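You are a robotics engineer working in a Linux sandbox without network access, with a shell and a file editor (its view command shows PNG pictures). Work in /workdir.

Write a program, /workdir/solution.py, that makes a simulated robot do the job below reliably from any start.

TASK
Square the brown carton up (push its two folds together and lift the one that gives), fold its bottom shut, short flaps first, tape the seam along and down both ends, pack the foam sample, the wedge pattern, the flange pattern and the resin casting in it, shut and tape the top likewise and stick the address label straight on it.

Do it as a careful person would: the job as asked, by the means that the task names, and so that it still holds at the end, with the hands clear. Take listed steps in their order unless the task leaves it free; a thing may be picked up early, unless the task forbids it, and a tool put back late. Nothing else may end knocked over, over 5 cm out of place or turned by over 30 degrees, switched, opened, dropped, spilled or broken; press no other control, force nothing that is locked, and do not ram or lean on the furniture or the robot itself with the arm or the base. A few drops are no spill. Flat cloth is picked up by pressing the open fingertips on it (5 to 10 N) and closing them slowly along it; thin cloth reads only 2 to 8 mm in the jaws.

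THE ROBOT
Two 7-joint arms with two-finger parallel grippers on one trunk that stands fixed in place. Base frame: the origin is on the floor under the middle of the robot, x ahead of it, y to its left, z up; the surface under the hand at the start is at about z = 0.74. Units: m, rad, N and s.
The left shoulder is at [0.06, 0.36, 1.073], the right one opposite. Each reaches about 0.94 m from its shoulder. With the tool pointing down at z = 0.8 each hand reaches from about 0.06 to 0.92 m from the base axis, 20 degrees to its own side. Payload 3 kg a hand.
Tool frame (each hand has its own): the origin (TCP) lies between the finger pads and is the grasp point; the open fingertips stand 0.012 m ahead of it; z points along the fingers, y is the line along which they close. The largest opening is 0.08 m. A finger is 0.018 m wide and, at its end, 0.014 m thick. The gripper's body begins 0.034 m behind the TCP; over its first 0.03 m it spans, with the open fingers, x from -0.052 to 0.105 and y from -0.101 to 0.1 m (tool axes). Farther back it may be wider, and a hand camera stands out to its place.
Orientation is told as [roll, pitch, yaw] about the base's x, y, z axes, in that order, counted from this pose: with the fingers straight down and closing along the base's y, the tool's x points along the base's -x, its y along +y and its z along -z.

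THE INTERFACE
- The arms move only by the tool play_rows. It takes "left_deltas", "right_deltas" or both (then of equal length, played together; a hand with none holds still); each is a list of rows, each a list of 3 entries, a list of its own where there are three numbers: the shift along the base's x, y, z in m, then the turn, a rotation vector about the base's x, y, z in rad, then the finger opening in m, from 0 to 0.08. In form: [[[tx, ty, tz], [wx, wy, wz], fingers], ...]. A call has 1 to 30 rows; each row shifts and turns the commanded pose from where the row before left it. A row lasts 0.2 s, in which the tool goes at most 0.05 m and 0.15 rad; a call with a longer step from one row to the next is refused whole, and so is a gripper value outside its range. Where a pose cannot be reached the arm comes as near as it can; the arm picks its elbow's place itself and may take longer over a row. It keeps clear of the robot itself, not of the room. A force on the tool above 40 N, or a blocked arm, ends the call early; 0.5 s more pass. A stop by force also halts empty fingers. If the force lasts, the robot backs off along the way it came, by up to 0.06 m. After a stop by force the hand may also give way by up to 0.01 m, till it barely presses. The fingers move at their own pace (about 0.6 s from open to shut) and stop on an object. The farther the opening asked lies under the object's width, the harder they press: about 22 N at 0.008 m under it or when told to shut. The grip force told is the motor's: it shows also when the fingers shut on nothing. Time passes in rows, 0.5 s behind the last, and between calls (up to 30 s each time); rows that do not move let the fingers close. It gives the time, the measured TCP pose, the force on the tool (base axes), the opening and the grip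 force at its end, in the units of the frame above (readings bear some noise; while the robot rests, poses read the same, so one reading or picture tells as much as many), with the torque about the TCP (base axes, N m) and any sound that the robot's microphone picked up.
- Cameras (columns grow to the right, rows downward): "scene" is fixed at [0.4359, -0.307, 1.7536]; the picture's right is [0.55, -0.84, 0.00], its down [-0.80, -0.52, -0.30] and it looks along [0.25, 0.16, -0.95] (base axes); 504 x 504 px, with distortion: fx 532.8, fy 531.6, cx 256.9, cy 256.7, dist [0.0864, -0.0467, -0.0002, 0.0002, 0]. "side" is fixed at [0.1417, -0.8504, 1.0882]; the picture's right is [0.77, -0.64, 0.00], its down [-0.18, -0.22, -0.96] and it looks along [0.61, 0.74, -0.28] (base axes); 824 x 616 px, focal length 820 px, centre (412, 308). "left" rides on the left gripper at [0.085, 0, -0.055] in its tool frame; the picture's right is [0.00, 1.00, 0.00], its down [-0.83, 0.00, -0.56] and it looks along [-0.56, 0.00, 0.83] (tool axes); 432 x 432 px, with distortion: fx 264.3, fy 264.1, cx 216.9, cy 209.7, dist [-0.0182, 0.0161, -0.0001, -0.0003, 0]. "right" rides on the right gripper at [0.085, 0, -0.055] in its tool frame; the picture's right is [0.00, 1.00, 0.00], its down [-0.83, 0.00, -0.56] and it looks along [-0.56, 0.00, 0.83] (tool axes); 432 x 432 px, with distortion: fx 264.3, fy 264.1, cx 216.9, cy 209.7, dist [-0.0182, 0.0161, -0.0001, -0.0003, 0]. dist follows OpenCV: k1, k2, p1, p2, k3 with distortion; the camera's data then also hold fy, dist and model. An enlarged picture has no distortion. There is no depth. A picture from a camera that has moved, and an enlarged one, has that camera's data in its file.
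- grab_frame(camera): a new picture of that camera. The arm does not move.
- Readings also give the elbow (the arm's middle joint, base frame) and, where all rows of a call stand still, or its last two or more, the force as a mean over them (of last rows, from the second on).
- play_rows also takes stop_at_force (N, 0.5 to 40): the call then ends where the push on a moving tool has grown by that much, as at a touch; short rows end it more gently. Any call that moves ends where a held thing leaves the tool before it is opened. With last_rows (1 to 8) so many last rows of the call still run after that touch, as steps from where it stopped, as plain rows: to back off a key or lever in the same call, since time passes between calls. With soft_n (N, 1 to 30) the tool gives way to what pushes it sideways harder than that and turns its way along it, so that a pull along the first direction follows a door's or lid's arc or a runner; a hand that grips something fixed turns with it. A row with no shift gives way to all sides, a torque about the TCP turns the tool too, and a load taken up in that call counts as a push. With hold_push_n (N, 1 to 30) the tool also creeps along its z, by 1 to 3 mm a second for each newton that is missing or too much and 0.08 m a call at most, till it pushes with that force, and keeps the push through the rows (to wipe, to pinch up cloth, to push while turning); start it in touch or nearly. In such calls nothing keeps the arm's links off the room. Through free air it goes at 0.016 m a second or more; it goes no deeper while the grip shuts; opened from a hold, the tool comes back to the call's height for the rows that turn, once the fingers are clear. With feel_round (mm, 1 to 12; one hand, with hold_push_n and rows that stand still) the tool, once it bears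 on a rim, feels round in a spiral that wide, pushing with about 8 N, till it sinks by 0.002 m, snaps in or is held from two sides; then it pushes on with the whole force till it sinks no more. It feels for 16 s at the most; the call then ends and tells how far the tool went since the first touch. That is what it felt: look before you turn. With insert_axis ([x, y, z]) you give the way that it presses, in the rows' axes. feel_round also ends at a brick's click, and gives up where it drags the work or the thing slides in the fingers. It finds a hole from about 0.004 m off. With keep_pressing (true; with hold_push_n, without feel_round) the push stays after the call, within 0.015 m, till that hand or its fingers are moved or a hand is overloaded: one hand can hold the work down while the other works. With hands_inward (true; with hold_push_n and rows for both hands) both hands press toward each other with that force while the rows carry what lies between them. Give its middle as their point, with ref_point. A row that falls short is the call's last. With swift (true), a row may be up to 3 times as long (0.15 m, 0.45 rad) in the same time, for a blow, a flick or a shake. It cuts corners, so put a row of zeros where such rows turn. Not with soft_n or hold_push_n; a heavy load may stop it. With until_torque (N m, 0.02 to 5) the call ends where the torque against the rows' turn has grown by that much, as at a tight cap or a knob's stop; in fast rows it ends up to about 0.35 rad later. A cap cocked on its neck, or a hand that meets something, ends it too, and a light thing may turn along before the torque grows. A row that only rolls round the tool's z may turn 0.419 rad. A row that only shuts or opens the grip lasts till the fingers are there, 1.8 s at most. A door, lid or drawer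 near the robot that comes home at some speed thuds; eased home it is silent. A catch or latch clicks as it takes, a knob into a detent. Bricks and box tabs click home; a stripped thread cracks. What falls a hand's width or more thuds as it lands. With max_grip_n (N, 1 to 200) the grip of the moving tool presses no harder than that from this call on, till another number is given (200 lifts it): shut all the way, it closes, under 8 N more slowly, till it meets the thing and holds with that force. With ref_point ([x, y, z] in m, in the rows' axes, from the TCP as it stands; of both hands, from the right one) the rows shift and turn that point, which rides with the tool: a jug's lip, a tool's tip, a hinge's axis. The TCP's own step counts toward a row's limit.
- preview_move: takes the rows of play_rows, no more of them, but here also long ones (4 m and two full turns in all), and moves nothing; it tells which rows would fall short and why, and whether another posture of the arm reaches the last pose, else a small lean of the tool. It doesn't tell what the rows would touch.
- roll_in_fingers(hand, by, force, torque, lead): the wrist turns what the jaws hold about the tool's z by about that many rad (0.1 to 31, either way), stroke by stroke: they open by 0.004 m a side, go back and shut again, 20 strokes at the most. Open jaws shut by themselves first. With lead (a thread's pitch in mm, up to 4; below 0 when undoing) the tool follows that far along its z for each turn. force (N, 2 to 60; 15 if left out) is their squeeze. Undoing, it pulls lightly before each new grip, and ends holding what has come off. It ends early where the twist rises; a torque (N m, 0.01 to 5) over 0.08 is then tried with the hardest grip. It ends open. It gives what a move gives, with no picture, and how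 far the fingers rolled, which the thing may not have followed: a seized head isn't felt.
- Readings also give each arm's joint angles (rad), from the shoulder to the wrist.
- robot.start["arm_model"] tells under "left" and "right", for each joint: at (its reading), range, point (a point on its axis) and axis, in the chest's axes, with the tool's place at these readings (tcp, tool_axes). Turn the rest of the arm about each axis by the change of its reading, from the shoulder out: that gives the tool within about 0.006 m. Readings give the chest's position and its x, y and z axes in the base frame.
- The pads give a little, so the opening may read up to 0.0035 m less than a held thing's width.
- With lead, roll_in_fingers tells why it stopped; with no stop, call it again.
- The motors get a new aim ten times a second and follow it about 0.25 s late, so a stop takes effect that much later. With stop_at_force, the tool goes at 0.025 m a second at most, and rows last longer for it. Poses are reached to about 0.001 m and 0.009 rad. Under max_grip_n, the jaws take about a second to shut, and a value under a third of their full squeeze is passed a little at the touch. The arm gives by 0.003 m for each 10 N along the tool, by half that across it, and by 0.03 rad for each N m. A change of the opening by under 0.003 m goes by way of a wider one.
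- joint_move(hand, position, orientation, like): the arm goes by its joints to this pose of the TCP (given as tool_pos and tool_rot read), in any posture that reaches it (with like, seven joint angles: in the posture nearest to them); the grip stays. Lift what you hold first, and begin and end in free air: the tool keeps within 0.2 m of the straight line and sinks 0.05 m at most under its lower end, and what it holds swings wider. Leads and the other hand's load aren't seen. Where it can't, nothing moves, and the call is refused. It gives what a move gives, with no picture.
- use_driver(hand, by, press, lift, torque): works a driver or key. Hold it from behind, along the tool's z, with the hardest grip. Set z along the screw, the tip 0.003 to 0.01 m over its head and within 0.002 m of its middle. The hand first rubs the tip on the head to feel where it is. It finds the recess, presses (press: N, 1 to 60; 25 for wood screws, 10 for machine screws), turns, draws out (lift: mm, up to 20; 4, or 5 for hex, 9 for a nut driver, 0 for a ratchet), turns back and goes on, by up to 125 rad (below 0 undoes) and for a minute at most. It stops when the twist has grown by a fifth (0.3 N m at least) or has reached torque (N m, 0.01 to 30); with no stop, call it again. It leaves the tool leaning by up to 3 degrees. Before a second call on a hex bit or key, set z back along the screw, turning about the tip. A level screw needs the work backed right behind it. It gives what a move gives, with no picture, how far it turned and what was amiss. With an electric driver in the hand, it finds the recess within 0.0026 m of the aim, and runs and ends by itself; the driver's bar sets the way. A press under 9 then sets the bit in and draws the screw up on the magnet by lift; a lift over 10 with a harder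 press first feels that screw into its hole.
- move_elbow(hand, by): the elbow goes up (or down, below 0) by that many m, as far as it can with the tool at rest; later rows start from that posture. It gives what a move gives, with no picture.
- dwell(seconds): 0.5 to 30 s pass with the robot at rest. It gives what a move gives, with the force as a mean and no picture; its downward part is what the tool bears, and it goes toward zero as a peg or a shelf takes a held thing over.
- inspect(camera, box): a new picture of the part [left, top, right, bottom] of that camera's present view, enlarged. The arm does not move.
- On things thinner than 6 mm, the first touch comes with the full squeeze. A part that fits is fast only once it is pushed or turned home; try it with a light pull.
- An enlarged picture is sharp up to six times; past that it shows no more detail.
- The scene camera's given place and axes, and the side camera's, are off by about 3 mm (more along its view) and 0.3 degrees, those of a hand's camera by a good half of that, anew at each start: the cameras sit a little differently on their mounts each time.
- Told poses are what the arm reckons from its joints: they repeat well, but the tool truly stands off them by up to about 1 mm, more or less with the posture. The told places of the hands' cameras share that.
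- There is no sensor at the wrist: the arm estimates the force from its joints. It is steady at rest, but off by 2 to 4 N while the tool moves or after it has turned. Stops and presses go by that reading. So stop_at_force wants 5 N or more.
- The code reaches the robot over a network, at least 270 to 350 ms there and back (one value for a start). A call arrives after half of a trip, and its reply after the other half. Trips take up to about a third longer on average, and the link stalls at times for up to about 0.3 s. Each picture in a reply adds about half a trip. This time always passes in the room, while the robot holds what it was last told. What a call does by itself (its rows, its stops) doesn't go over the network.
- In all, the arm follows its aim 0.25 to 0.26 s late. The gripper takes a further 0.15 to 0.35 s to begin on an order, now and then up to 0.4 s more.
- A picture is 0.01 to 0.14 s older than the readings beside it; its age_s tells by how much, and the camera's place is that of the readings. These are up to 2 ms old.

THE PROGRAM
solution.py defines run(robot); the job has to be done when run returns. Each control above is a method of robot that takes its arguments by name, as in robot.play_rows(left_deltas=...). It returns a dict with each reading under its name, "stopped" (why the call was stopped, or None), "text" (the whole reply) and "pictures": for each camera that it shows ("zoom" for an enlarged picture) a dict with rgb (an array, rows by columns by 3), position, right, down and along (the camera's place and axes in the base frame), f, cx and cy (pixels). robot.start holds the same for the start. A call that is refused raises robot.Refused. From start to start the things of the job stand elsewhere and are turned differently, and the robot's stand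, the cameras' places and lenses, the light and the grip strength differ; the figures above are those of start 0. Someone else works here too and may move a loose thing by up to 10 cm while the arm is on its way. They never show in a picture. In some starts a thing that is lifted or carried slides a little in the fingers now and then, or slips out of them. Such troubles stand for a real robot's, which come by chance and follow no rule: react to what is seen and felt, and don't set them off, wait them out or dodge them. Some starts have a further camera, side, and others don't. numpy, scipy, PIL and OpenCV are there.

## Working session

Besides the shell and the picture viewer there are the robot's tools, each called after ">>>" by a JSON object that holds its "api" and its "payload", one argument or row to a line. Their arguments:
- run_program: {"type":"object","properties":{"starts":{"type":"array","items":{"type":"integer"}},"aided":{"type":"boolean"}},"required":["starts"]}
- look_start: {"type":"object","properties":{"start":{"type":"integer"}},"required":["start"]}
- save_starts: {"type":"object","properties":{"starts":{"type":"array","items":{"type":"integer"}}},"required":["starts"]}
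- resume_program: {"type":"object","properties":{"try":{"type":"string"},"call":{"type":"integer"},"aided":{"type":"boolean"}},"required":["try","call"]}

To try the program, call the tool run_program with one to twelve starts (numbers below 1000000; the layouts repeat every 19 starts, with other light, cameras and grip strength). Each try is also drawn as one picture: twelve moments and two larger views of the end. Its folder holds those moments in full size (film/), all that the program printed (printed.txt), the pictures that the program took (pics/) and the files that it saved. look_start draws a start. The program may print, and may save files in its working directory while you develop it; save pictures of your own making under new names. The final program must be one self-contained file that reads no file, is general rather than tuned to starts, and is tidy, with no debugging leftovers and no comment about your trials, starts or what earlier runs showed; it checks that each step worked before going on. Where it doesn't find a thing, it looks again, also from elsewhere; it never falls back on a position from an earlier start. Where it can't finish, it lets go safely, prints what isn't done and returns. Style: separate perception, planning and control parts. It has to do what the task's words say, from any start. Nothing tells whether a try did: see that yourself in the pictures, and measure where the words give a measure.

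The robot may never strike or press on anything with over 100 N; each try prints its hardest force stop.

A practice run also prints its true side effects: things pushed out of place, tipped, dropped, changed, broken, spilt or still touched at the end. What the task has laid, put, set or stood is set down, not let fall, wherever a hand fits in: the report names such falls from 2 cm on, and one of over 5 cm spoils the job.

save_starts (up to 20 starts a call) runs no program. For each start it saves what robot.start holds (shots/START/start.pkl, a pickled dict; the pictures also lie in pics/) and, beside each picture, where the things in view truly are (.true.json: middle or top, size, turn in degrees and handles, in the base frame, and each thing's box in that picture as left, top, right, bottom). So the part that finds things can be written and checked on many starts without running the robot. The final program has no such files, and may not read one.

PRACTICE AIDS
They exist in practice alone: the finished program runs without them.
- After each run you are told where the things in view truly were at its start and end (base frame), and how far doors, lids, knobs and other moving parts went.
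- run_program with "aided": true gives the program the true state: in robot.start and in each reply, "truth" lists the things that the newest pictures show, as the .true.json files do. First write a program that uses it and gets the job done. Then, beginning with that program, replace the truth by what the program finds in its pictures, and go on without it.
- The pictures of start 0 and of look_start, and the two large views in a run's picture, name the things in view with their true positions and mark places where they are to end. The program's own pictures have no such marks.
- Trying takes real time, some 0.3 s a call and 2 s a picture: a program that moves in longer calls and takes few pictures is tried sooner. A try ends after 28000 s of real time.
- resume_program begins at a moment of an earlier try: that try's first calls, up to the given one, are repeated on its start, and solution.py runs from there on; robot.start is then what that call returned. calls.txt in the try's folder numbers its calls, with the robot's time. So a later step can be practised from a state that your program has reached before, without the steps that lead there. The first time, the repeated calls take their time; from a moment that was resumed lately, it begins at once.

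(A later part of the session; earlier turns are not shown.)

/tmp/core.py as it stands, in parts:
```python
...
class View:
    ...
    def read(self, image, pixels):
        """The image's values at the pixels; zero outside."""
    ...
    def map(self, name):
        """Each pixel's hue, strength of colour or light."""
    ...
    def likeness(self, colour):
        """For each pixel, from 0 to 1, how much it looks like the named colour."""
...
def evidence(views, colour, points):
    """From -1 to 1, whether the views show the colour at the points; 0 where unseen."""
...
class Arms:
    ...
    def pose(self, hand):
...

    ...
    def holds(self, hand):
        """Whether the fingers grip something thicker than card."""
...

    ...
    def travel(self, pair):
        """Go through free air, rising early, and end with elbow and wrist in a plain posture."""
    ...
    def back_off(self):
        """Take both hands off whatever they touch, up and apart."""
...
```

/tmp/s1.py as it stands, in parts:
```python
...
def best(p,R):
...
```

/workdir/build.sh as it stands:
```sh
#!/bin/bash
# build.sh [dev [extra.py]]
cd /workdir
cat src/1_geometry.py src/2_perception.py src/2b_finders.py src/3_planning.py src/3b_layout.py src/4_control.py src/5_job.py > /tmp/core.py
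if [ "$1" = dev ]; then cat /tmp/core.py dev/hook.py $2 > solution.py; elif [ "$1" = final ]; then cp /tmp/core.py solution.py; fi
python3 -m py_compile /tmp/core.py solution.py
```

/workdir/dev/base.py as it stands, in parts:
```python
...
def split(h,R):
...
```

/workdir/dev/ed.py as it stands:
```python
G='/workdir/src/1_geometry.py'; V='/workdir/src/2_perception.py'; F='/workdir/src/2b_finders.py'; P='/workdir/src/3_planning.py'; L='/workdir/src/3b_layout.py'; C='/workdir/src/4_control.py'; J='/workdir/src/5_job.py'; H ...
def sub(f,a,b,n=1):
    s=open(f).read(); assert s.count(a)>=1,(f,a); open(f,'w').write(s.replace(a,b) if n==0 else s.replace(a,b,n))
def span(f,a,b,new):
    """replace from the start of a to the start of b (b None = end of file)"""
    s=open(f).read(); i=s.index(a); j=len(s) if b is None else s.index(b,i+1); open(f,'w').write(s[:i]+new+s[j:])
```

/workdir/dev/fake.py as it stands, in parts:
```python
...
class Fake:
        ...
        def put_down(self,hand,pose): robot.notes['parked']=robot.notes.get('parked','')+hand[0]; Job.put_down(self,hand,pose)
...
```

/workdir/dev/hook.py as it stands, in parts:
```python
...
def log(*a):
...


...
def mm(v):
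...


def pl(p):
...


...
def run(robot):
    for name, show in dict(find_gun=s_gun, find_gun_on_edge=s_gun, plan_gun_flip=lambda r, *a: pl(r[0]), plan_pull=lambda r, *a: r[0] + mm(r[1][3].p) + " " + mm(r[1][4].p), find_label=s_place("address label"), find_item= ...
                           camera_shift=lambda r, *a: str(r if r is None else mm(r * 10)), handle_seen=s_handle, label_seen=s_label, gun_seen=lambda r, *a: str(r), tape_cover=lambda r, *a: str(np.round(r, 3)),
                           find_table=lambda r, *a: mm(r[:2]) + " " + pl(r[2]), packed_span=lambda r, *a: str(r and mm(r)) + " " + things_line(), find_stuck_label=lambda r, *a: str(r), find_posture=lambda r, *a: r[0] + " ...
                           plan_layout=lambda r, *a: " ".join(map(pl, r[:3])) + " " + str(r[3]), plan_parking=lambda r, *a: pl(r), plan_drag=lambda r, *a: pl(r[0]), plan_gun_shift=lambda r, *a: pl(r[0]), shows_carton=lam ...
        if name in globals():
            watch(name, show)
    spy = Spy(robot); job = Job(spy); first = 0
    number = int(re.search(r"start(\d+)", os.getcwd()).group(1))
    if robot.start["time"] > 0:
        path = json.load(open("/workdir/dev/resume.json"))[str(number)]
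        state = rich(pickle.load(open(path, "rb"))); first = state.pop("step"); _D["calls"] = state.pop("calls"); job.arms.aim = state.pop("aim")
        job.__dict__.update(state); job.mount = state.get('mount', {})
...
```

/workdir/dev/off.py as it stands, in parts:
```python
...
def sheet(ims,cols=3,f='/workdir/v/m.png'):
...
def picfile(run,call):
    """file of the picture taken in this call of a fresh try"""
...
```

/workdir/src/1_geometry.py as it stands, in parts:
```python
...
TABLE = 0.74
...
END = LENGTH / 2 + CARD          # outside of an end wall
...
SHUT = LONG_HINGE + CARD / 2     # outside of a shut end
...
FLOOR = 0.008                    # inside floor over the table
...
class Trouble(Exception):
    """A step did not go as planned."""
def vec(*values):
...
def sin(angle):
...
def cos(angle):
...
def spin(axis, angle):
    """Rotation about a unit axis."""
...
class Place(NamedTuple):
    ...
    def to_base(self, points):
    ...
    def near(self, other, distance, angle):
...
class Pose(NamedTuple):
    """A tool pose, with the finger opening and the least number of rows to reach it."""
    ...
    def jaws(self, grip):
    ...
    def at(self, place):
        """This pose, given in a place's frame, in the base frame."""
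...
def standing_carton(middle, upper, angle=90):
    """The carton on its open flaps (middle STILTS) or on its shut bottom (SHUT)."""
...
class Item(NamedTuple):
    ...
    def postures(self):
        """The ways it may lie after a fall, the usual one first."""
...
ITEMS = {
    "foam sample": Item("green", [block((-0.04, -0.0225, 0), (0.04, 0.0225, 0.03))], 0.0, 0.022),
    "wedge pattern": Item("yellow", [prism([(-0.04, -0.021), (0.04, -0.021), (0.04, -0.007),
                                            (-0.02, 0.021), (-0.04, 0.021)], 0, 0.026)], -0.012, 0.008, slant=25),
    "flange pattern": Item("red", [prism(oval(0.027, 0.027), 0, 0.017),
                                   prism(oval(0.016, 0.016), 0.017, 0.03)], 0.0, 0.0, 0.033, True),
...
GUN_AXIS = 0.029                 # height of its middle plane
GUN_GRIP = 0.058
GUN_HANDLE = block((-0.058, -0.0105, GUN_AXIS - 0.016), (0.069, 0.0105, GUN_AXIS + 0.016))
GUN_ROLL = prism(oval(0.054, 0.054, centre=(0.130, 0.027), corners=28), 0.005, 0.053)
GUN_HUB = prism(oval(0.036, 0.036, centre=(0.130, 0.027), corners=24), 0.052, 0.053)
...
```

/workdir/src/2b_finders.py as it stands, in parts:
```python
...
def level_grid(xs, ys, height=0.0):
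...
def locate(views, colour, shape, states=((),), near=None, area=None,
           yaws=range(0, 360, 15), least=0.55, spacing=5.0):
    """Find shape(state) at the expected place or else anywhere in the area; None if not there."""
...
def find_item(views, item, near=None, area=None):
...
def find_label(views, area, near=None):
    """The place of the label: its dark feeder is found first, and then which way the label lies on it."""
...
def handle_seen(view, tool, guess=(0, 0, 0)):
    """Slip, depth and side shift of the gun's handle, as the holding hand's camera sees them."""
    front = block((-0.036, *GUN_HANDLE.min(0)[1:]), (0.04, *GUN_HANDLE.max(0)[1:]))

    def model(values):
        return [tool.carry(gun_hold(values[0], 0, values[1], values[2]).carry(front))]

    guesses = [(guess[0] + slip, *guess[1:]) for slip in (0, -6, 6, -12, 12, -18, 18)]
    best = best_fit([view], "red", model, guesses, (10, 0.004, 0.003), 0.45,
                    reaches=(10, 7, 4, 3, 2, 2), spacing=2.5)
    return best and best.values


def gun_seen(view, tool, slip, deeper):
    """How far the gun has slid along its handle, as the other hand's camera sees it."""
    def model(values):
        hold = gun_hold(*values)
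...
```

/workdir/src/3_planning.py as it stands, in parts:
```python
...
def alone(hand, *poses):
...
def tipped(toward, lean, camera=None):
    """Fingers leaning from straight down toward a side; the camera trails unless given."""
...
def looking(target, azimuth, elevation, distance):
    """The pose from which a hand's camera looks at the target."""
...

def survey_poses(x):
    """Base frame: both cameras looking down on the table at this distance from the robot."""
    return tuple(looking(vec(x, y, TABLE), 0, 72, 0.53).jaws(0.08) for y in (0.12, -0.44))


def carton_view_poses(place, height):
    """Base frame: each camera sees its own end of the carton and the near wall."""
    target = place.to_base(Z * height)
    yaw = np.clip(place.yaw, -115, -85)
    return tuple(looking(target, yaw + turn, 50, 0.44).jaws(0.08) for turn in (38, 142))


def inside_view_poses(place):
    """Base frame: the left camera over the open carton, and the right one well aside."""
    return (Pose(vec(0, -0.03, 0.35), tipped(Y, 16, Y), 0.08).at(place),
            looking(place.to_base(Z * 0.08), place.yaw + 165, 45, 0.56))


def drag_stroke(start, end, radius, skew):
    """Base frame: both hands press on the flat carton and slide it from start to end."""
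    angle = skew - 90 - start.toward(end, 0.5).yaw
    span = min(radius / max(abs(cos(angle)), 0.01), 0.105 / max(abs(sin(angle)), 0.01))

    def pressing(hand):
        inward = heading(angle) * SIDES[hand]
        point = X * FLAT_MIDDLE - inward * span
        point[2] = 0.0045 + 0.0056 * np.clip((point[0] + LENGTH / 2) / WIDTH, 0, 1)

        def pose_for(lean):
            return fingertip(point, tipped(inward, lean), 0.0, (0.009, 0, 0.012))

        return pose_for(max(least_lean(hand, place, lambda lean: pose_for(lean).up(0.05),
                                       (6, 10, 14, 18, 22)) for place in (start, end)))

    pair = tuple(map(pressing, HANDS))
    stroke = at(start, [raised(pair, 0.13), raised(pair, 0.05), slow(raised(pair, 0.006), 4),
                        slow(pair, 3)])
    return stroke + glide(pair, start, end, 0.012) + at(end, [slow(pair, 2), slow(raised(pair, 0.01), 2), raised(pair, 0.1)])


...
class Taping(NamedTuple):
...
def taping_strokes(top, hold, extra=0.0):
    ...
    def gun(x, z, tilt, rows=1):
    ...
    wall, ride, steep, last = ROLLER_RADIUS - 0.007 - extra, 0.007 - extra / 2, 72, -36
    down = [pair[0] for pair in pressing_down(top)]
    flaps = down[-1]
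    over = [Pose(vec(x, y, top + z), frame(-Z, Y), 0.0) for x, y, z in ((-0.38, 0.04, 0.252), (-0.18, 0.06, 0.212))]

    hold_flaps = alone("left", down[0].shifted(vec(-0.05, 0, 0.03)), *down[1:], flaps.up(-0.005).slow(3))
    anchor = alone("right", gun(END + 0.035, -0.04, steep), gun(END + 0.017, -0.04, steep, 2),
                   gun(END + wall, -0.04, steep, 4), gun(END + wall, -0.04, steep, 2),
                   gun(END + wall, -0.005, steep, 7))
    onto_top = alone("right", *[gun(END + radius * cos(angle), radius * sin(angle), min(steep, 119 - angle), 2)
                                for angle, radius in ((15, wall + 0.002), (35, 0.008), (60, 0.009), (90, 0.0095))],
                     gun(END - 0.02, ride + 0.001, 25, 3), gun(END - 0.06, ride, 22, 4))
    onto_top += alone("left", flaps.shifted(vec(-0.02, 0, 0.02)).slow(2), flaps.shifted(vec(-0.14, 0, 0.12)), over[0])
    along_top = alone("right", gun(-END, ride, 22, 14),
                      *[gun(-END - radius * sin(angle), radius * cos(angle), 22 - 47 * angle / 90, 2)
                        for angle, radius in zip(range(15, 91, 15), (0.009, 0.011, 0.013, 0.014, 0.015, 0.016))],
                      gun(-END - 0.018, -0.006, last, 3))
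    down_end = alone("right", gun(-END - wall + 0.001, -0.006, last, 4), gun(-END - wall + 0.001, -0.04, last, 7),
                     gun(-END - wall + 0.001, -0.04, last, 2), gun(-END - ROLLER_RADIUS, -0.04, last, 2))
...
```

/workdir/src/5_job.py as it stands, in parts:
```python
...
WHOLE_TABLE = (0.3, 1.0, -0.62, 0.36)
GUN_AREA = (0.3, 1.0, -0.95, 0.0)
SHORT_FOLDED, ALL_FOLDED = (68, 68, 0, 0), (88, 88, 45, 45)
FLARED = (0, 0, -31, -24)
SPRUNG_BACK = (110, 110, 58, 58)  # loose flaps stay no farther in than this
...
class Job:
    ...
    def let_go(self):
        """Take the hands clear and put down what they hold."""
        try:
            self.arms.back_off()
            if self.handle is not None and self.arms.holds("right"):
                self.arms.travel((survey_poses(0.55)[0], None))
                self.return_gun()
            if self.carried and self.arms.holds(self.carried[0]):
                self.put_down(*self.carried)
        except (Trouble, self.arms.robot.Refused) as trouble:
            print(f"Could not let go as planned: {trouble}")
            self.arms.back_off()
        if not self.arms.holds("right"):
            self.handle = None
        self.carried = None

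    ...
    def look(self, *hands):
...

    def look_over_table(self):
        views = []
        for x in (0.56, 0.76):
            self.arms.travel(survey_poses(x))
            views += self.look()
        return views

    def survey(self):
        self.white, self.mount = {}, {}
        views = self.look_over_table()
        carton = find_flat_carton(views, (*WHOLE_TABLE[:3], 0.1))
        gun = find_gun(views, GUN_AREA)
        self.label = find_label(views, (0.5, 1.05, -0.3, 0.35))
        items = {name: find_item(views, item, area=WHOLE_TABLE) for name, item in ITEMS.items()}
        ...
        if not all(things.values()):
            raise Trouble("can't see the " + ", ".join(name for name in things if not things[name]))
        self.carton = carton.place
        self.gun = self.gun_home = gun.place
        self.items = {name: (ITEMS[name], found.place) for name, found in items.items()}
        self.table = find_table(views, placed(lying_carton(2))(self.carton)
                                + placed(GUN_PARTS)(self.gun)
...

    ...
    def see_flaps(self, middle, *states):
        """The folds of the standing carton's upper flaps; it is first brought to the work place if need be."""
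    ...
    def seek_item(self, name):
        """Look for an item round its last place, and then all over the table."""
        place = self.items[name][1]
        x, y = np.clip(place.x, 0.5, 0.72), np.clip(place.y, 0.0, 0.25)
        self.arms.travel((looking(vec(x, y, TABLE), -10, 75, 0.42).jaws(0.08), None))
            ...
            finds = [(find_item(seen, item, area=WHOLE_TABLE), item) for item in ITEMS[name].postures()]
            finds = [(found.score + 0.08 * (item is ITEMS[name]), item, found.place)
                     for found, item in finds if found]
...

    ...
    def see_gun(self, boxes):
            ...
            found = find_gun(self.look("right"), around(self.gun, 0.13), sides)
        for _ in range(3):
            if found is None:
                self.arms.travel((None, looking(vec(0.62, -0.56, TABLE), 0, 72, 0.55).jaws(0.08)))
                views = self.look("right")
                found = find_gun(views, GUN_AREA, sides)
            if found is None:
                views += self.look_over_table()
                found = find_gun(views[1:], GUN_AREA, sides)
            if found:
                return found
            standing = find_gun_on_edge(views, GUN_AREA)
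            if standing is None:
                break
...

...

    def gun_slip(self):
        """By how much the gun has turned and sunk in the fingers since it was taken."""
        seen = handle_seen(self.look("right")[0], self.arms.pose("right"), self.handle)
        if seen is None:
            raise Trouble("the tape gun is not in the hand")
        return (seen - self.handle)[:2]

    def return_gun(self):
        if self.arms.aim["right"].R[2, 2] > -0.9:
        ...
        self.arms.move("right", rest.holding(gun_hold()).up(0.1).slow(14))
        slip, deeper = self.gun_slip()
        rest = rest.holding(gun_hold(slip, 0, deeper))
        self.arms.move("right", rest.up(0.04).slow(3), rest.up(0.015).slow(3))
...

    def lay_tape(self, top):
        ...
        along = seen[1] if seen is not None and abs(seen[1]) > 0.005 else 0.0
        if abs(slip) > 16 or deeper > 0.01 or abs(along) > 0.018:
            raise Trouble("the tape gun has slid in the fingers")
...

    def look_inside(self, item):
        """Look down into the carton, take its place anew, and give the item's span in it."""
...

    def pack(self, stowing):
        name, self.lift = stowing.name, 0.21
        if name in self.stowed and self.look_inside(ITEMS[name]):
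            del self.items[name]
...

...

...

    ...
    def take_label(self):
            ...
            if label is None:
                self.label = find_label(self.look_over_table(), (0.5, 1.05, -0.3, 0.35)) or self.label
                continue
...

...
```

```bash
cd /workdir && grep -E "HANDLE_SEEN|TROUBLE|return_gun" runs/058_start66/log.txt | cut -c1-150 | sed -n 3,22p; cat > /tmp/g1.py <<'E'
exec(open('/workdir/dev/off.py').read())
fs=sorted(f for f in glob.glob('/workdir/runs/058_start66/pics/*.png') if '/000_' not in f)
ims=[cv2.resize(np.array(Image.open(picfile('058_start66',c)).convert('RGB')),(520,432)) if c in (92,) else np.array(Image.open(picfile('058_start66',c)).convert('RGB')) for c in (87,91,92,99)]
ims+=[np.array(Image.open(picfile('058_start63',c)).convert('RGB')) for c in (2,3,5,6)]
sheet(ims,4)
E
python3 /tmp/g1.py; grep -n "def find_item" -A32 src/2b_finders.py
```

```text
[91 244] TROUBLE the tape gun is not in the hand
[97 260]   let_go/return_gun 22  r610,-501,960 F-0,-2,-2 w22 q-0.4,0.2,0.2,2.1,-0.0,0.8,-1.7 g20
[98 263]   let_go/return_gun 14  r560,-682,869 F0,1,-5 w22 q-0.5,0.4,-0.1,2.1,0.1,0.7,-0.8 g20
[99 263] HANDLE_SEEN None true slip 18.7 handle at 55,0,-17 cpu0.0
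[112 287] HANDLE_SEEN 1.3 1,-0 true slip -0.1 handle at 57,0,-0 cpu0.0
[117 303] HANDLE_SEEN None true slip 18.3 handle at 55,1,-18 cpu0.0
[117 303] TROUBLE the tape gun is not in the hand
[123 318]   let_go/return_gun 22  r611,-501,960 F2,-0,-3 w22 q-0.3,0.2,0.1,2.1,-0.0,0.8,-1.8 g20
[124 322]   let_go/return_gun 14  r560,-681,869 F-1,1,-3 w22 q-0.4,0.4,-0.2,2.1,0.1,0.7,-0.8 g21
[125 322] HANDLE_SEEN None true slip 18.5 handle at 55,0,-17 cpu0.0
[140 352] HANDLE_SEEN 1.3 1,-1 true slip 0.3 handle at 56,-0,-1 cpu0.1
[145 369] HANDLE_SEEN None true slip 18.1 handle at 53,1,-17 cpu0.0
[145 369] TROUBLE the tape gun is not in the hand
[151 384]   let_go/return_gun 22  r610,-500,960 F2,0,-3 w22 q0.0,0.2,-0.3,2.1,0.1,0.8,-1.8 g20
[152 388]   let_go/return_gun 14  r559,-680,868 F-0,1,-4 w22 q-0.1,0.5,-0.5,2.0,0.4,0.7,-1.0 g20
[153 388] HANDLE_SEEN None true slip 18.1 handle at 53,-0,-17 cpu0.0
[166 410] HANDLE_SEEN 0.8 1,-0 true slip 0.1 handle at 59,-0,-1 cpu0.1
[171 427] HANDLE_SEEN None true slip 18.2 handle at 55,-0,-18 cpu0.0
[171 427] TROUBLE the tape gun is not in the hand
[177 442]   let_go/return_gun 22  r611,-501,959 F2,-2,-2 w22 q0.0,0.2,-0.3,2.1,0.1,0.8,-1.8 g20
113:def find_item(views, item, near=None, area=None):
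114-    yaws = [0] if item.round else range(0, 360, 30)
115-    return locate(views, item.colour, *rigid(item.parts), near, area, yaws, spacing=2.5)
116-
117-
118-def camera_shift(view):
119-    """How far a hand's camera sits off its given place, along its own axes, judged by the open fingers."""
120-    axes = np.array([Y, -X, Z]) @ spin(Y, CAMERA_TILT)
121-    pads = [(OPEN_PAD * (1, side, 1) - CAMERA) @ axes.T for side in (1, -1)]
122-
123-    def model(shift):
124-        return [view.position + (pad - shift) @ view.axes for pad in pads]
125-
126-    light = view.map("light")
127-    level = np.median(view.read(light, view.project(inner_points(model(0), 60))))
128-    view.maps["pad"] = ramp(1.9 * level - light, level)
129-    guesses = np.vstack([np.zeros(3), np.eye(3), -np.eye(3)]) * 0.002
130-    best = best_fit([view], "pad", model, guesses, (0.003,) * 3, 0.45, reaches=(6, 4, 3, 2, 1.5, 1.5), spacing=1.5)
131-    return best and best.values
132-
133-
134-def handle_at(views, gun):
135-    """From -1 to 1, whether the views show the gun's handle at this place."""
136-    return evidence(views, "red", gun.to_base(inner_points([GUN_HANDLE], 60))).mean()
137-
138-
139-def find_gun(views, area, sides=(1,)):
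140-    """The gun, known by its red handle and hub.  Its state is 1, or -1 where it lies with its plate up."""
141-    finds = []
142-    for side in sides:
143-        hub = GUN_HUB if side > 0 else GUN_HUB[GUN_HUB[:, 1] > 0.035] * (1, -1, 1)
144-        marks = [("red", inner_points([GUN_HANDLE], 30)), ("red", inner_points([hub], 24))]
145-        for guess in search(views, marks, area, range(-180, 180, 8), 0.008, keep=4):
```

View /workdir/v/m.png

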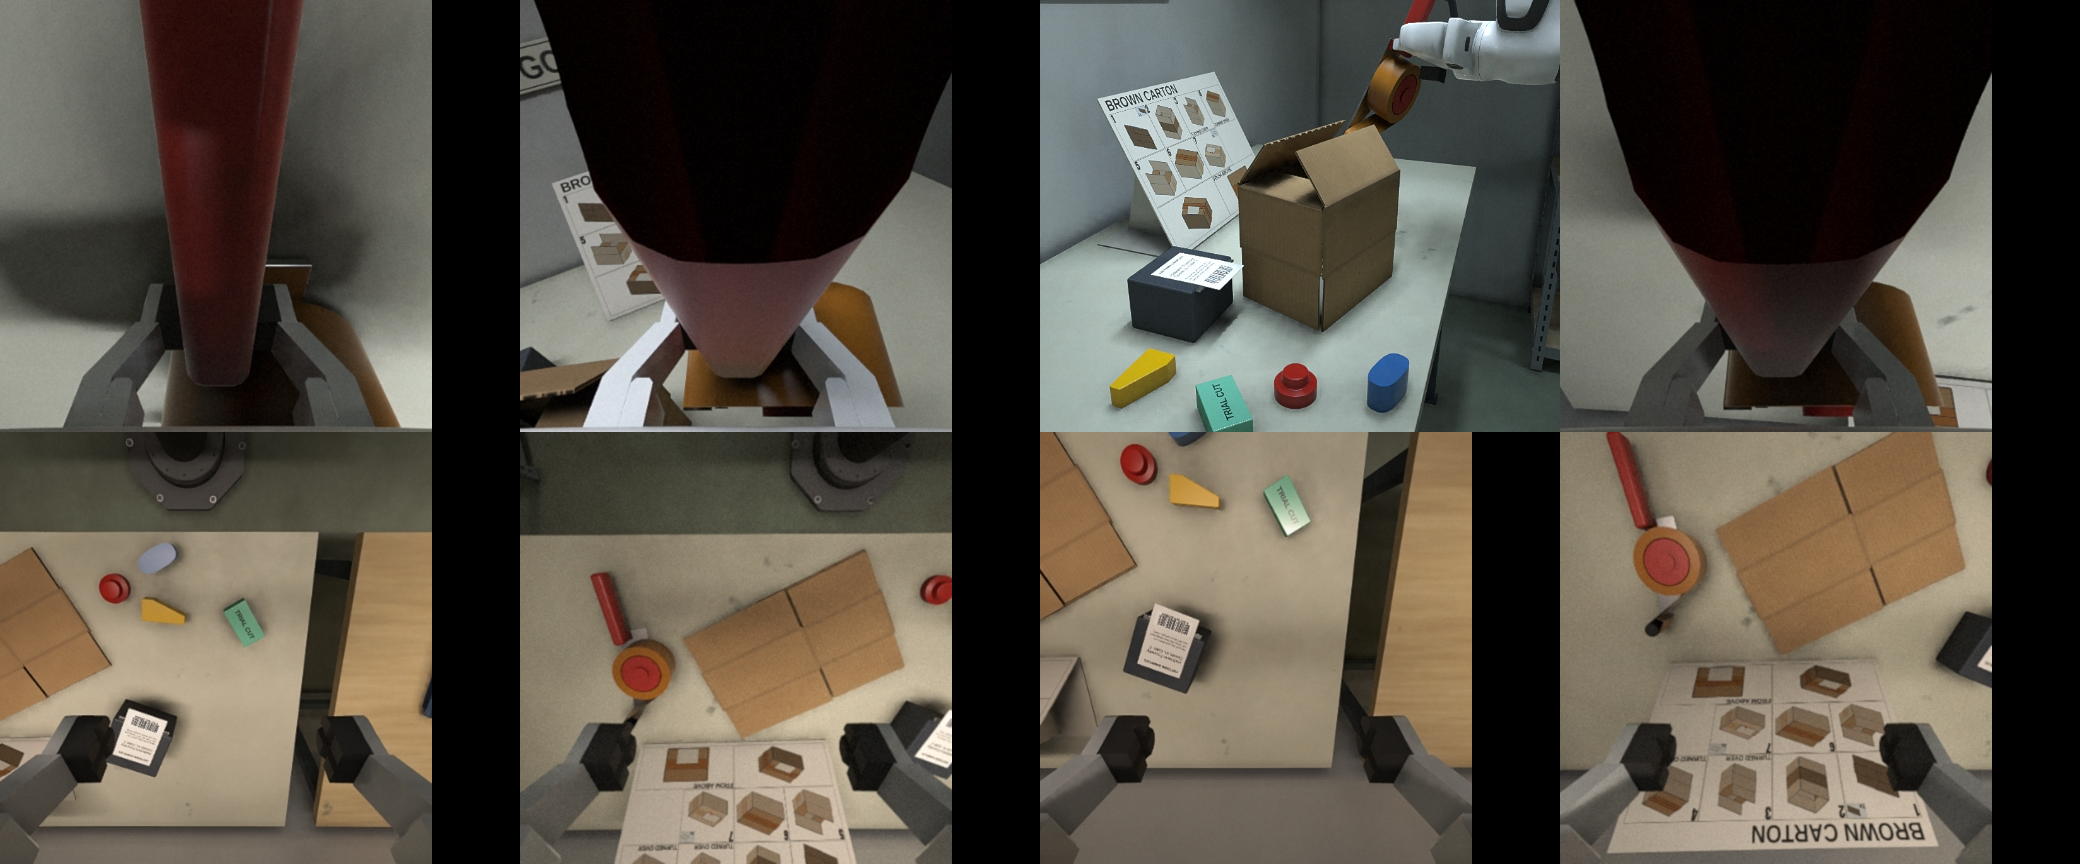

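```bash
cd /workdir && for d in runs/058_*; do echo -n "$(grep -m1 'tape/lay_tape' $d/log.txt | grep -o 'g[0-9]*' | tail -1) "; done; echo; grep -n "def packed_span" -A22 src/2b_finders.py; grep -E "lay_tape|TAPE_COVER" runs/058_start73/log.txt | cut -c1-200 | sed -n 2,14p; cat > /tmp/g1.py <<'E'
exec(open('/workdir/dev/off.py').read())
ims=[]
for l in open('/workdir/runs/058_start73/log.txt'):
    if 'TAPE_COVER' in l and '[1. ' in l:
        c=int(l.split()[0][1:]); im=np.array(Image.open(picfile('058_start73',c)).convert('RGB')); ims.append(cv2.resize(im[110:330,110:330],None,fx=2.6,fy=2.6,interpolation=cv2.INTER_CUBIC))
sheet(ims[:3],3)
E
python3 /tmp/g1.py
```

```text
g39 g34 g36 g27 g g31 g20 g34 g41 g g33 g27 
271:def packed_span(view, place, item):
272-    """From where to where along the carton the item lies inside it; None if it doesn't."""
273-    xs = np.arange(-0.106, 0.107, 0.004)
274-    grid = level_grid(xs, np.arange(-0.076, 0.077, 0.004), FLOOR + 0.02)
275-    counts = (evidence([view], item.colour, place.to_base(grid)) > 0.2).sum(1)
276-    return (xs[counts >= 2].min(), xs[counts >= 2].max()) if counts[counts >= 2].sum() > 25 else None
[84 216]   tape/lay_tape 30  r527,-385,1070 F2,-3,-3 w22 q0.3,-0.3,-0.1,2.7,-1.9,1.1,-0.5 g33
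[85 217]   tape/lay_tape 4  r516,-371,1084 F2,-1,-3 w22 q0.3,-0.5,-0.2,2.9,-2.6,0.9,-0.2 g33
[88 224]   tape/lay_tape 22  l631,-44,935 F1,-1,12 w35 q0.4,0.6,0.2,1.7,0.6,0.9,-1.8 g1
[89 228]   tape/lay_tape 18  r520,-356,1047 F1,-2,-3 w22 q0.4,-0.4,-0.2,2.9,-2.6,1.1,0.2 g33  rip
[90 235]   tape/lay_tape 30  l727,164,1124 F3,0,0 w0 q0.2,0.7,0.1,0.9,0.0,1.8,-2.5 g25 r588,-156,1107 F1,-2,7 w22 q0.5,-0.1,0.2,2.4,-2.0,1.1,-1.0 g33  rip, rip
[91 237]   tape/lay_tape 5  l764,218,1171 F1,1,0 w0 q0.1,0.6,0.2,0.9,-0.1,1.6,-3.2 g25 r588,-156,1107 F2,-2,7 w22 q0.5,-0.1,0.2,2.4,-2.0,1.1,-1.0 g33
[92 244]   tape/lay_tape 29  r694,153,989 F-1,-4,-3 w22 q0.8,0.9,0.2,1.3,-1.9,1.4,-2.3 g33  rip, rip, rip
[95 251]   tape/lay_tape 20  l659,-126,932 F1,3,9 w0 q0.3,1.0,0.7,1.1,-0.6,1.3,-2.6 g26
[96 255]   tape/lay_tape 15  r693,147,954 F-2,-4,-4 w22 q0.8,1.0,0.1,1.3,-1.9,1.4,-2.2 g33  rip, rip
[97 259]   tape/lay_tape/lift_left_hand 16  l763,218,1171 F1,0,1 w0 q-0.2,0.7,0.7,0.9,-0.4,1.6,-3.1 g26
[98 266]   tape/lay_tape 28  r531,-318,1160 F2,-1,-1 w22 q0.3,-0.6,-0.1,2.7,-2.3,0.8,-0.6 g33  snap
[107 288] TAPE_COVER [1.   0.04 0.02] cpu0.0
[113 293] TAPE_COVER [1.    0.04  0.024] cpu0.0
```

View /workdir/v/m.png

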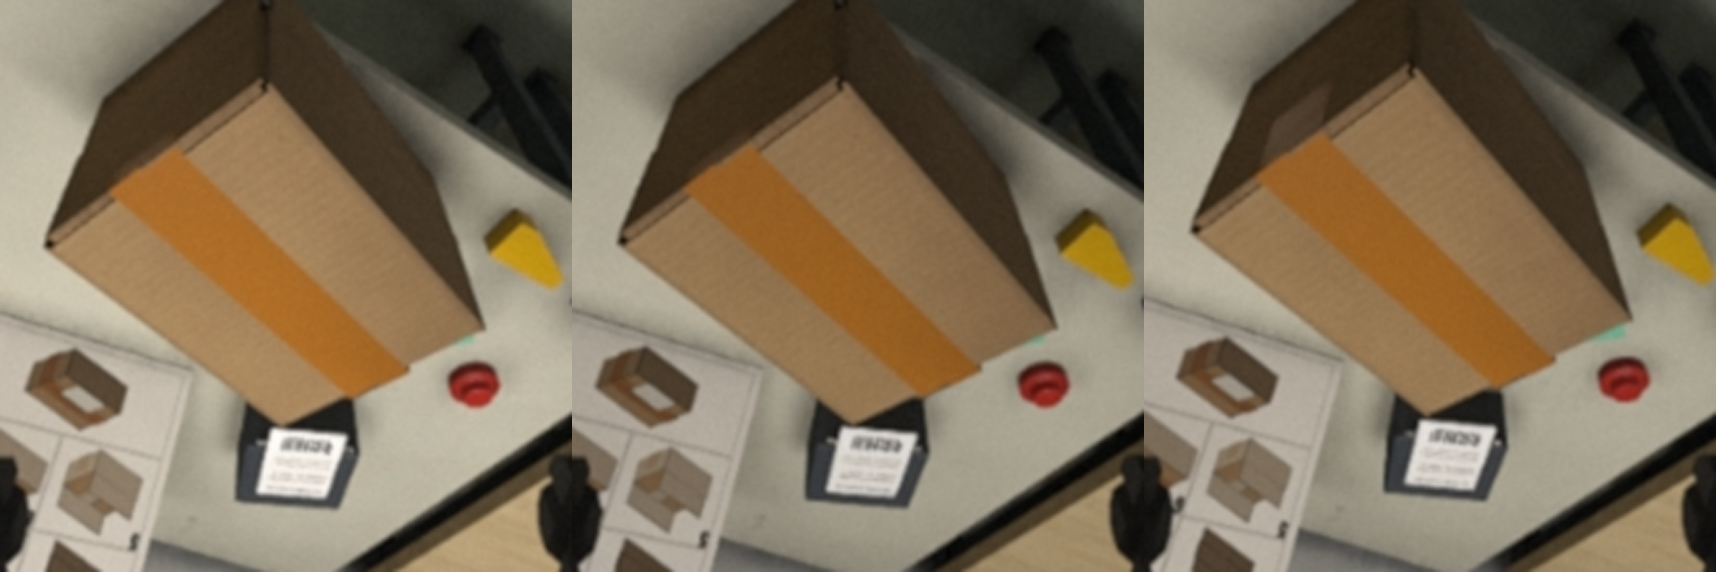

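```bash
cd /workdir && python3 - <<'E'
exec(open('dev/ed.py').read())
sub(G,"GUN_GRIP = 0.058\n","GUN_GRIP = 0.058\nGUN_SAG = 18.3                   # at which, in a weak grip, its handle comes to rest on the hand's camera\n")
sub(F,'''                    reaches=(10, 7, 4, 3, 2, 2), spacing=2.5)
    return best and best.values
''','''                    reaches=(10, 7, 4, 3, 2, 2), spacing=2.5)
    rows, columns = view.clear.shape
    covered = np.maximum(view.likeness("red"), view.map("light") < 0.2)[:rows // 5, columns // 6:-columns // 6]
    if covered.mean() > 0.95:
        return vec(GUN_SAG, *guess[1:])
    return best and best.values
''')
sub(J,"abs(slip) > 16 or","abs(slip) > GUN_SAG + 3 or")
sub(P,"gun(END + wall, -0.005, steep, 7))","gun(END + wall, -0.02, steep, 5))")
sub(P,'''    onto_top = alone("right", *[gun(END + radius * cos(angle), radius * sin(angle), min(steep, 119 - angle), 2)
                                for angle''','''    onto_top = alone("right", gun(END + wall, -0.005, steep, 3),
                     *[gun(END + radius * cos(angle), radius * sin(angle), min(steep, 119 - angle), 2)
                       for angle''')
span(P,"def survey_poses(x):","def carton_view_poses",'''def survey_poses(x, elevation=72, inward=0):
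    """Base frame: both cameras looking down on the table at this distance from the robot."""
    return tuple(looking(vec(x, y, TABLE), -side * inward, elevation, 0.53).jaws(0.08)
                 for y, side in ((0.12, 1), (-0.44, -1)))


''')
span(P,"def inside_view_poses(place):","def drag_stroke",'''def inside_view_poses(place, aside=0):
    """Base frame: the left camera over the open carton, and the right one well aside."""
    over = Pose(vec(0, -0.03, 0.35), tipped(Y, 16, Y), 0.08)
    return (Pose(spin(Y, aside) @ over.p, spin(Y, aside) @ over.R, over.grip).at(place),
            looking(place.to_base(Z * 0.08), place.yaw + 165, 45, 0.56))


''')
span(J,"    def look_over_table(self):","        self.carton = carton.place",'''    def look_over_table(self, *direction):
        views = []
        for x in (0.56, 0.76):
            self.arms.travel(survey_poses(x, *direction))
            views += self.look()
        return views

    def glances(self, near=None):
        """One set of views after another, each from elsewhere, as glare or a hand may hide a thing."""
        if near:
            x, y = np.clip(near.x, 0.5, 0.72), np.clip(near.y, 0.0, 0.25)
            self.arms.travel((looking(vec(x, y, TABLE), -10, 75, 0.42).jaws(0.08), None))
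            yield self.look("left")
        for direction in ((72, 0), (58, 22), (64, -12)):
            yield self.look_over_table(*direction)

    def survey(self):
        self.white, self.mount = {}, {}
        finders = {"carton": functools.partial(find_flat_carton, area=(*WHOLE_TABLE[:3], 0.1)),
                   "tape gun": functools.partial(find_gun, area=GUN_AREA),
                   "label": functools.partial(find_label, area=LABEL_AREA)}
        finders.update({name: functools.partial(find_item, item=item, area=WHOLE_TABLE) for name, item in ITEMS.items()})
        things, views = {}, None
        for seen in self.glances():
            views = views or seen
            things = {name: things.get(name) or find(seen) for name, find in finders.items()}
            if all(things.values()):
                break
        else:
            raise Trouble("can't see the " + ", ".join(name for name in things if not things[name]))
''')
sub(J,'''        self.carton = carton.place
        self.gun = self.gun_home = gun.place
        self.items = {name: (ITEMS[name], found.place) for name, found in items.items()}
''','''        self.carton, self.label = things["carton"].place, things["label"]
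        self.gun = self.gun_home = things["tape gun"].place
        self.items = {name: (item, things[name].place) for name, item in ITEMS.items()}
''')
sub(J,"GUN_AREA = (0.3, 1.0, -0.95, 0.0)\n","GUN_AREA = (0.3, 1.0, -0.95, 0.0)\nLABEL_AREA = (0.5, 1.05, -0.3, 0.35)\n")
sub(J,"find_label(self.look_over_table(), (0.5, 1.05, -0.3, 0.35)) or self.label","next(filter(None, (find_label(views, LABEL_AREA) for views in self.glances())), self.label)")
span(J,'''        place = self.items[name][1]
        x, y = np.clip''',"            finds = [(found.score",'''        for views in self.glances(self.items[name][1]):
            finds = [(find_item(views, item, area=WHOLE_TABLE), item) for item in ITEMS[name].postures()]
''')
span(J,"    def look_inside(self, item):","    def pack(self",'''    def is_packed(self, item):
        """Look down into the carton for the item, and take the carton's place anew."""
        for aside in (0, -10, 7):
            self.arms.travel(inside_view_poses(self.carton, aside))
            views = self.look()
            found = locate(views, "card", lambda flaps: standing_carton(SHUT, flaps), [FLARED], self.carton)
            if found is None:
                self.see_flaps(SHUT, FLARED)
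                continue
            self.carton = found.place
            if lies_inside(views[0], self.carton, item):
                return True
        return False

''')
sub(J,"self.look_inside(","self.is_packed(",0)
span(F,"def packed_span",None,'''def lies_inside(view, place, item):
    """Whether a view from above shows the item in the open carton."""
    grid = level_grid(np.arange(-0.106, 0.107, 0.004), np.arange(-0.076, 0.077, 0.004), FLOOR + 0.02)
    counts = (evidence([view], item.colour, place.to_base(grid)) > 0.2).sum(1)
    return counts[counts >= 2].sum() > 25
''')
sub(H,"packed_span=lambda r, *a: str(r and mm(r)) + ","lies_inside=lambda r, *a: str(r) + ")
sub(H,"plan_labelling=lambda r, *a: pl(r))","plan_labelling=lambda r, *a, **k: pl(r))")
E
tail -5 src/2b_finders.py; grep -n "packed_span\|look_inside\|look_over_table" dev/*.py | grep -v "^dev/hook" | cut -c1-140 | head; grep -n "def locate" -A26 src/2b_finders.py; grep -n "^def find_flat_carton\|^def find_label" src/*.py
```

```text
def lies_inside(view, place, item):
    """Whether a view from above shows the item in the open carton."""
    grid = level_grid(np.arange(-0.106, 0.107, 0.004), np.arange(-0.076, 0.077, 0.004), FLOOR + 0.02)
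    counts = (evidence([view], item.colour, place.to_base(grid)) > 0.2).sum(1)
    return counts[counts >= 2].sum() > 25
dev/fake.py:70:      handle_at=lambda *a:1,handle_seen=lambda *a:np.zeros(3),gun_seen=lambda *a:None,tape_cover=lambda v,*a:(v,.04,.04),loca
20:def locate(views, colour, shape, states=((),), near=None, area=None,
21-           yaws=range(0, 360, 15), least=0.55, spacing=5.0):
22-    """Find shape(state) at the expected place or else anywhere in the area; None if not there."""
23-    def model(values):
24-        return placed(shape(values[3:]))(values)
25-
26-    def attempt(guesses):
27-        spread = PLACE_SPREAD + (20,) * len(states[0])
28-        return best_fit(views, colour, model, guesses, spread, least, spacing=spacing)
29-
30-    fits = [attempt([(*near, *state) for state in states])] if near else []
31-    if area and not (fits and fits[0] and fits[0].score > 0.75):
32-        for state in states:
33-            parts = shape(state)
34-            marks = [(colour, inner_points(parts, 150 if len(parts) > 2 else 40))]
35-            fits.append(attempt([(*place, *state)
36-                                 for place in search(views, marks, area, yaws, 0.01, keep=2)]))
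37-    best = max(filter(None, fits), key=lambda f: f.score, default=None)
38-    return best and Found(Place(*best.values[:2], wrap(best.values[2])), best.values[3:], best.score)
39-
40-
41-def rigid(parts):
42-    """The shape and the states of a thing that has no moving parts."""
43-    return lambda _: parts, [()]
44-
45-
46-def find_board(views):
src/2b_finders.py:84:def find_flat_carton(views, area, near=None):
src/2b_finders.py:170:def find_label(views, area, near=None):
```

```bash
cd /workdir && python3 - <<'E'
exec(open('dev/ed.py').read())
sub(F,'''    if covered.mean() > 0.95:
''','''    if best is None and covered.mean() > 0.8:
''')
span(J,"    def gun_slip(self):","    def return_gun",'''    def gun_slip(self):
        """By how much the gun has turned and sunk in the fingers since it was taken; None if that isn't seen."""
        seen = handle_seen(self.look("right")[0], self.arms.pose("right"), self.handle)
        return None if seen is None else tuple(seen - self.handle)[:2]

''')
sub(J,"        slip, deeper = self.gun_slip()\n        rest","        slip, deeper = self.gun_slip() or (GUN_SAG / 2, 0.0)\n        rest")
sub(J,"        slip, deeper = self.gun_slip()\n        views","""        held = self.gun_slip()
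        if held is None:
            raise Trouble("can't see the tape gun in the hand")
        slip, deeper = held
        views""")
span(J,'''        try:
            self.arms.back_off()
            if self.handle''','''        if not self.arms.holds("right"):''','''        for _ in range(3):
            try:
                self.arms.back_off()
                if self.handle is not None and self.arms.holds("right"):
                    self.arms.travel((survey_poses(0.55)[0], None))
                    self.return_gun()
                if self.carried and self.arms.holds(self.carried[0]):
                    self.put_down(*self.carried)
                break
            except (Trouble, self.arms.robot.Refused) as trouble:
                print(f"Could not let go as planned: {trouble}")
''')
E
sed -i 's/packed_span=lambda \*a:([^)]*)/lies_inside=lambda *a:True/; s/packed_span/lies_inside/' dev/fake.py; grep -o "lies_inside[^,]*,[^,]*," dev/fake.py; ./build.sh dev /tmp/x.py && python3 dev/fake.py n 3 | cut -c1-200; printf 'SUBST = False\nSTOP_AT = 6\n' > /tmp/x.py; ./build.sh dev /tmp/x.py; ./res.py step 058_start66 058_start73 2>&1 | tail -3; cat res.py
```

```text
    p=f'/workdir/runs/{d}/ck{sys.argv[1]}.pkl'; R[re.search(r'start(\d+)',d).group(1)]=p; print(d,pickle.load(open(p,'rb'))['calls'])
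                                                                                                              ~~~~^^^^^^^^
FileNotFoundError: [Errno 2] No such file or directory: '/workdir/runs/058_start66/ckstep.pkl'
#!/usr/bin/env python3
# res.py step run_dir...  -> sets dev/resume.json and prints the call numbers
import sys,json,pickle,re,os
f='/workdir/dev/resume.json'; R=json.load(open(f)) if os.path.exists(f) else {}
for d in sys.argv[2:]:
    p=f'/workdir/runs/{d}/ck{sys.argv[1]}.pkl'; R[re.search(r'start(\d+)',d).group(1)]=p; print(d,pickle.load(open(p,'rb'))['calls'])
json.dump(R,open(f,'w'))Traceback (most recent call last):
  File "/workdir/dev/fake.py", line 89, in <module>
    for i in map(int,sys.argv[2:]): dry(i)
                                    ~~~^^^
  File "/workdir/dev/fake.py", line 72, in dry
    t0=time.process_time(); j=J(robot); j.run()
                                        ~~~~~^^
  File "<string>", line 1914, in run
  File "<string>", line 1921, in attempt
  File "<string>", line 1993, in survey
TypeError: dry.<locals>.<lambda>() got an unexpected keyword argument 'area'
```

```bash
cd /workdir && sed -n 62,72p dev/fake.py | cut -c1-700; ./res.py 5 058_start66 058_start73
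```

```text
            if g is None or g.room<0.004: robot.notes['grasp '+name+robot.where()]=g and round(g.room,3)
            return g
        def put_down(self,hand,pose): robot.notes['parked']=robot.notes.get('parked','')+hand[0]; Job.put_down(self,hand,pose)
        def pull(self,name,boxes):
            item,place=self.items[name]; h,poses=plan_pull(item,place,self.table,boxes); self.arms.move(h,*poses); d=poses[4].p-poses[3].p; self.items[name]=item,place.moved(*d[:2]); robot.notes['pull '+name]=h,d.round(2),round(hand_room(h,poses[3],boxes),3)
        def take_gun(self): robot.hold['right']=0.022; Job.take_gun(self)
    G.update(find_flat_carton=lambda *a:Found(Place(*L['carton']),vec(2),1),find_gun=lambda *a:Found(Place(L['gun'][0],L['gun'][1],wrap(L['gun'][2])),1,1),find_label=lambda *a:Place(*L['label']),
      find_item=lambda v,item,near=None,area=None:Found(near or Place(*L['items'][[n for n in ITEMS if ITEMS[n] is item][0]]),(),1),find_table=lambda *a:Table(*L['table'][:2],Place(0.755,-.377,-12) if i==5 else Place(XE[i]+0.46,-0.3,0)),
      handle_at=lambda *a:1,handle_seen=lambda *a:np.zeros(3),gun_seen=lambda *a:None,tape_cover=lambda v,*a:(v,.04,.04),locate=lambda v,c,s,st,near,**k:Found(near,st[0],1),lies_inside=lambda *a:True if 'stow' in robot.poses[-40][0] else None,
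      label_seen=lambda *a:label_hold(),find_posture=lambda k,near:(list(POSTURES)[min(k,2)],near),find_stuck_label=lambda *a:LABEL_SPOT*(1,1,0))
    t0=time.process_time(); j=J(robot); j.run()
058_start66 78
058_start73 73
```

```bash
cd /workdir && sed -i 's/find_flat_carton=lambda \*a:/find_flat_carton=lambda *a,**k:/; s/find_gun=lambda \*a:/find_gun=lambda *a,**k:/; s/find_label=lambda \*a:/find_label=lambda *a,**k:/' dev/fake.py && python3 dev/fake.py n 3 | cut -c1-200
```

```text
All done.
3 t669 calls 180 cpu 15 S 0.605,-0.240,-92 M 0.560,-0.210,-97 False W 0.580,-0.120,-107 L 0.575,-0.150,-100 {'feeder:make_rooml': 0.005} {'parked': 'lll', 'grasp foam samplemake_room/park/pick': np.fl
```

>>> {"api": "resume_program", "payload": {
  "try": "058_start66",
  "call": 78,
  "aided": true
}}

```text
start 66: the program ran to its end; ended at 931 s after 260 calls; force stops 0; side effects: none; picture: runs/059_start66/film.png
truly, at the start (base frame, m): brown carton middle [0.62, -0.256, 0.742], turned -110.0 degrees; foam sample middle [0.598, 0.046, 0.755], turned -85.0 degrees; brown carton inside top [0.58, -0.242, 0.823], turned -110.0 degrees; wedge pattern middle [0.682, 0.179, 0.753], turned 58.0 degrees; flange pattern middle [0.506, 0.059, 0.755], turned 170.0 degrees; resin casting middle [0.402, 0.1, 0.757], turned 73.0 degrees; address label middle [0.705, 0.04, 0.815], turned -90.0 degrees; label feeder middle [0.731, 0.04, 0.777], turned -90.0 degrees; brown carton back bottom flap middle [0.482, -0.376, 0.751], turned to 0.0 degrees (shut 90.0, open 0.0); brown carton back wall middle [0.566, -0.406, 0.751], turned to 178.0 degrees (shut 90.0, open 0.0); brown carton right bottom flap middle [0.476, -0.406, 0.745], turned to -0.0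 degrees (shut 90.0, open 0.0); brown carton front bottom flap middle [0.536, -0.226, 0.742], turned to 0.0 degrees (shut 90.0, open 0.0); brown carton left bottom flap middle [0.55, -0.199, 0.748], turned to 0.0 degrees (shut 90.0, open 0.0); brown carton left wall middle [0.63, -0.228, 0.748], turned to 2.0 degrees (shut 90.0, open 0.0); brown carton back top flap middle [0.65, -0.436, 0.751], turned to 0.0 degrees (shut 90.0, open 0.0); brown carton front top flap middle [0.704, -0.286, 0.742], turned to 0.0 degrees (shut 90.0, open 0.0)
truly, at the end (base frame, m): brown carton middle [0.483, -0.055, 0.869], turned -115.0 degrees; foam sample middle [0.568, 0.218, 0.755], turned -45.0 degrees; brown carton inside top [0.557, -0.09, 0.911], turned -115.0 degrees; wedge pattern middle [0.69, 0.201, 0.753], turned 90.0 degrees; flange pattern middle [0.51, 0.14, 0.755], turned -143.0 degrees; resin casting middle [0.402, 0.1, 0.757], turned 73.0 degrees; address label middle [0.705, 0.04, 0.815], turned -90.0 degrees; brown carton front bottom flap middle [0.512, -0.068, 0.942], turned to 52.4 degrees (shut 90.0, open 0.0); brown carton left bottom flap middle [0.587, -0.026, 0.915], turned to 87.7 degrees (shut 90.0, open 0.0); brown carton right bottom flap middle [0.527, -0.155, 0.915], turned to 87.7 degrees (shut 90.0, open 0.0); brown carton back bottom flap middle [0.601, -0.112, 0.942], turned to 52.4 degrees (shut 90.0, open 0.0); brown carton right wall middle [0.509, -0.192, 0.869], turned to 89.4 degrees (shut 90.0, open 0.0); brown carton left wall middle [0.605, 0.011, 0.869], turned to 89.4 degrees (shut 90.0, open 0.0); brown carton back wall middle [0.63, -0.126, 0.869], turned to 90.6 degrees (shut 90.0, open 0.0); brown carton right top flap middle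 [0.509, -0.191, 0.784], turned to 0.0 degrees (shut 90.0, open 0.0); brown carton left top flap middle [0.605, 0.011, 0.784], turned to 0.0 degrees (shut 90.0, open 0.0)
truly, parts that move: brown carton back bottom flap turns from 90 (shut) to 0 (open) degrees: 0 at the start, -0.1 to 90.3 on the way, 52.4 at the end; brown carton back wall turns from 90 (shut) to 0 (open) degrees: 178 at the start, 89.3 to 178 on the way, 90.6 at the end; brown carton right bottom flap turns from 90 (shut) to 0 (open) degrees: -0 at the start, -0 to 118.3 on the way, 87.7 at the end; brown carton front bottom flap turns from 90 (shut) to 0 (open) degrees: 0 at the start, 0 to 90.3 on the way, 52.4 at the end; brown carton left bottom flap turns from 90 (shut) to 0 (open) degrees: 0 at the start, 0 to 117.4 on the way, 87.7 at the end; brown carton left wall turns from 90 (shut) to 0 (open) degrees: 2 at the start, 2 to 90.7 on the way, 89.4 at the end; brown carton back top flap turns from 90 (shut) to 0 (open) degrees: 0 at the start, 0 to 5.5 on the way, 5.3 at the end; brown carton front top flap turns from 90 (shut) to 0 (open) degrees: 0 at the start, -0.3 to 1.6 on the way, 0.9 at the end
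Could not tape the bottom: the tape is not on all the way
Could not tape the bottom: the tape is not on all the way
Could not tape the bottom: the tape is not on all the way
Could not tape the bottom: the tape is not on all the way
Could not tape the bottom: the tape is not on all the way
Could not tape the bottom: the tape is not on all the way
Not done: tape the bottom
```

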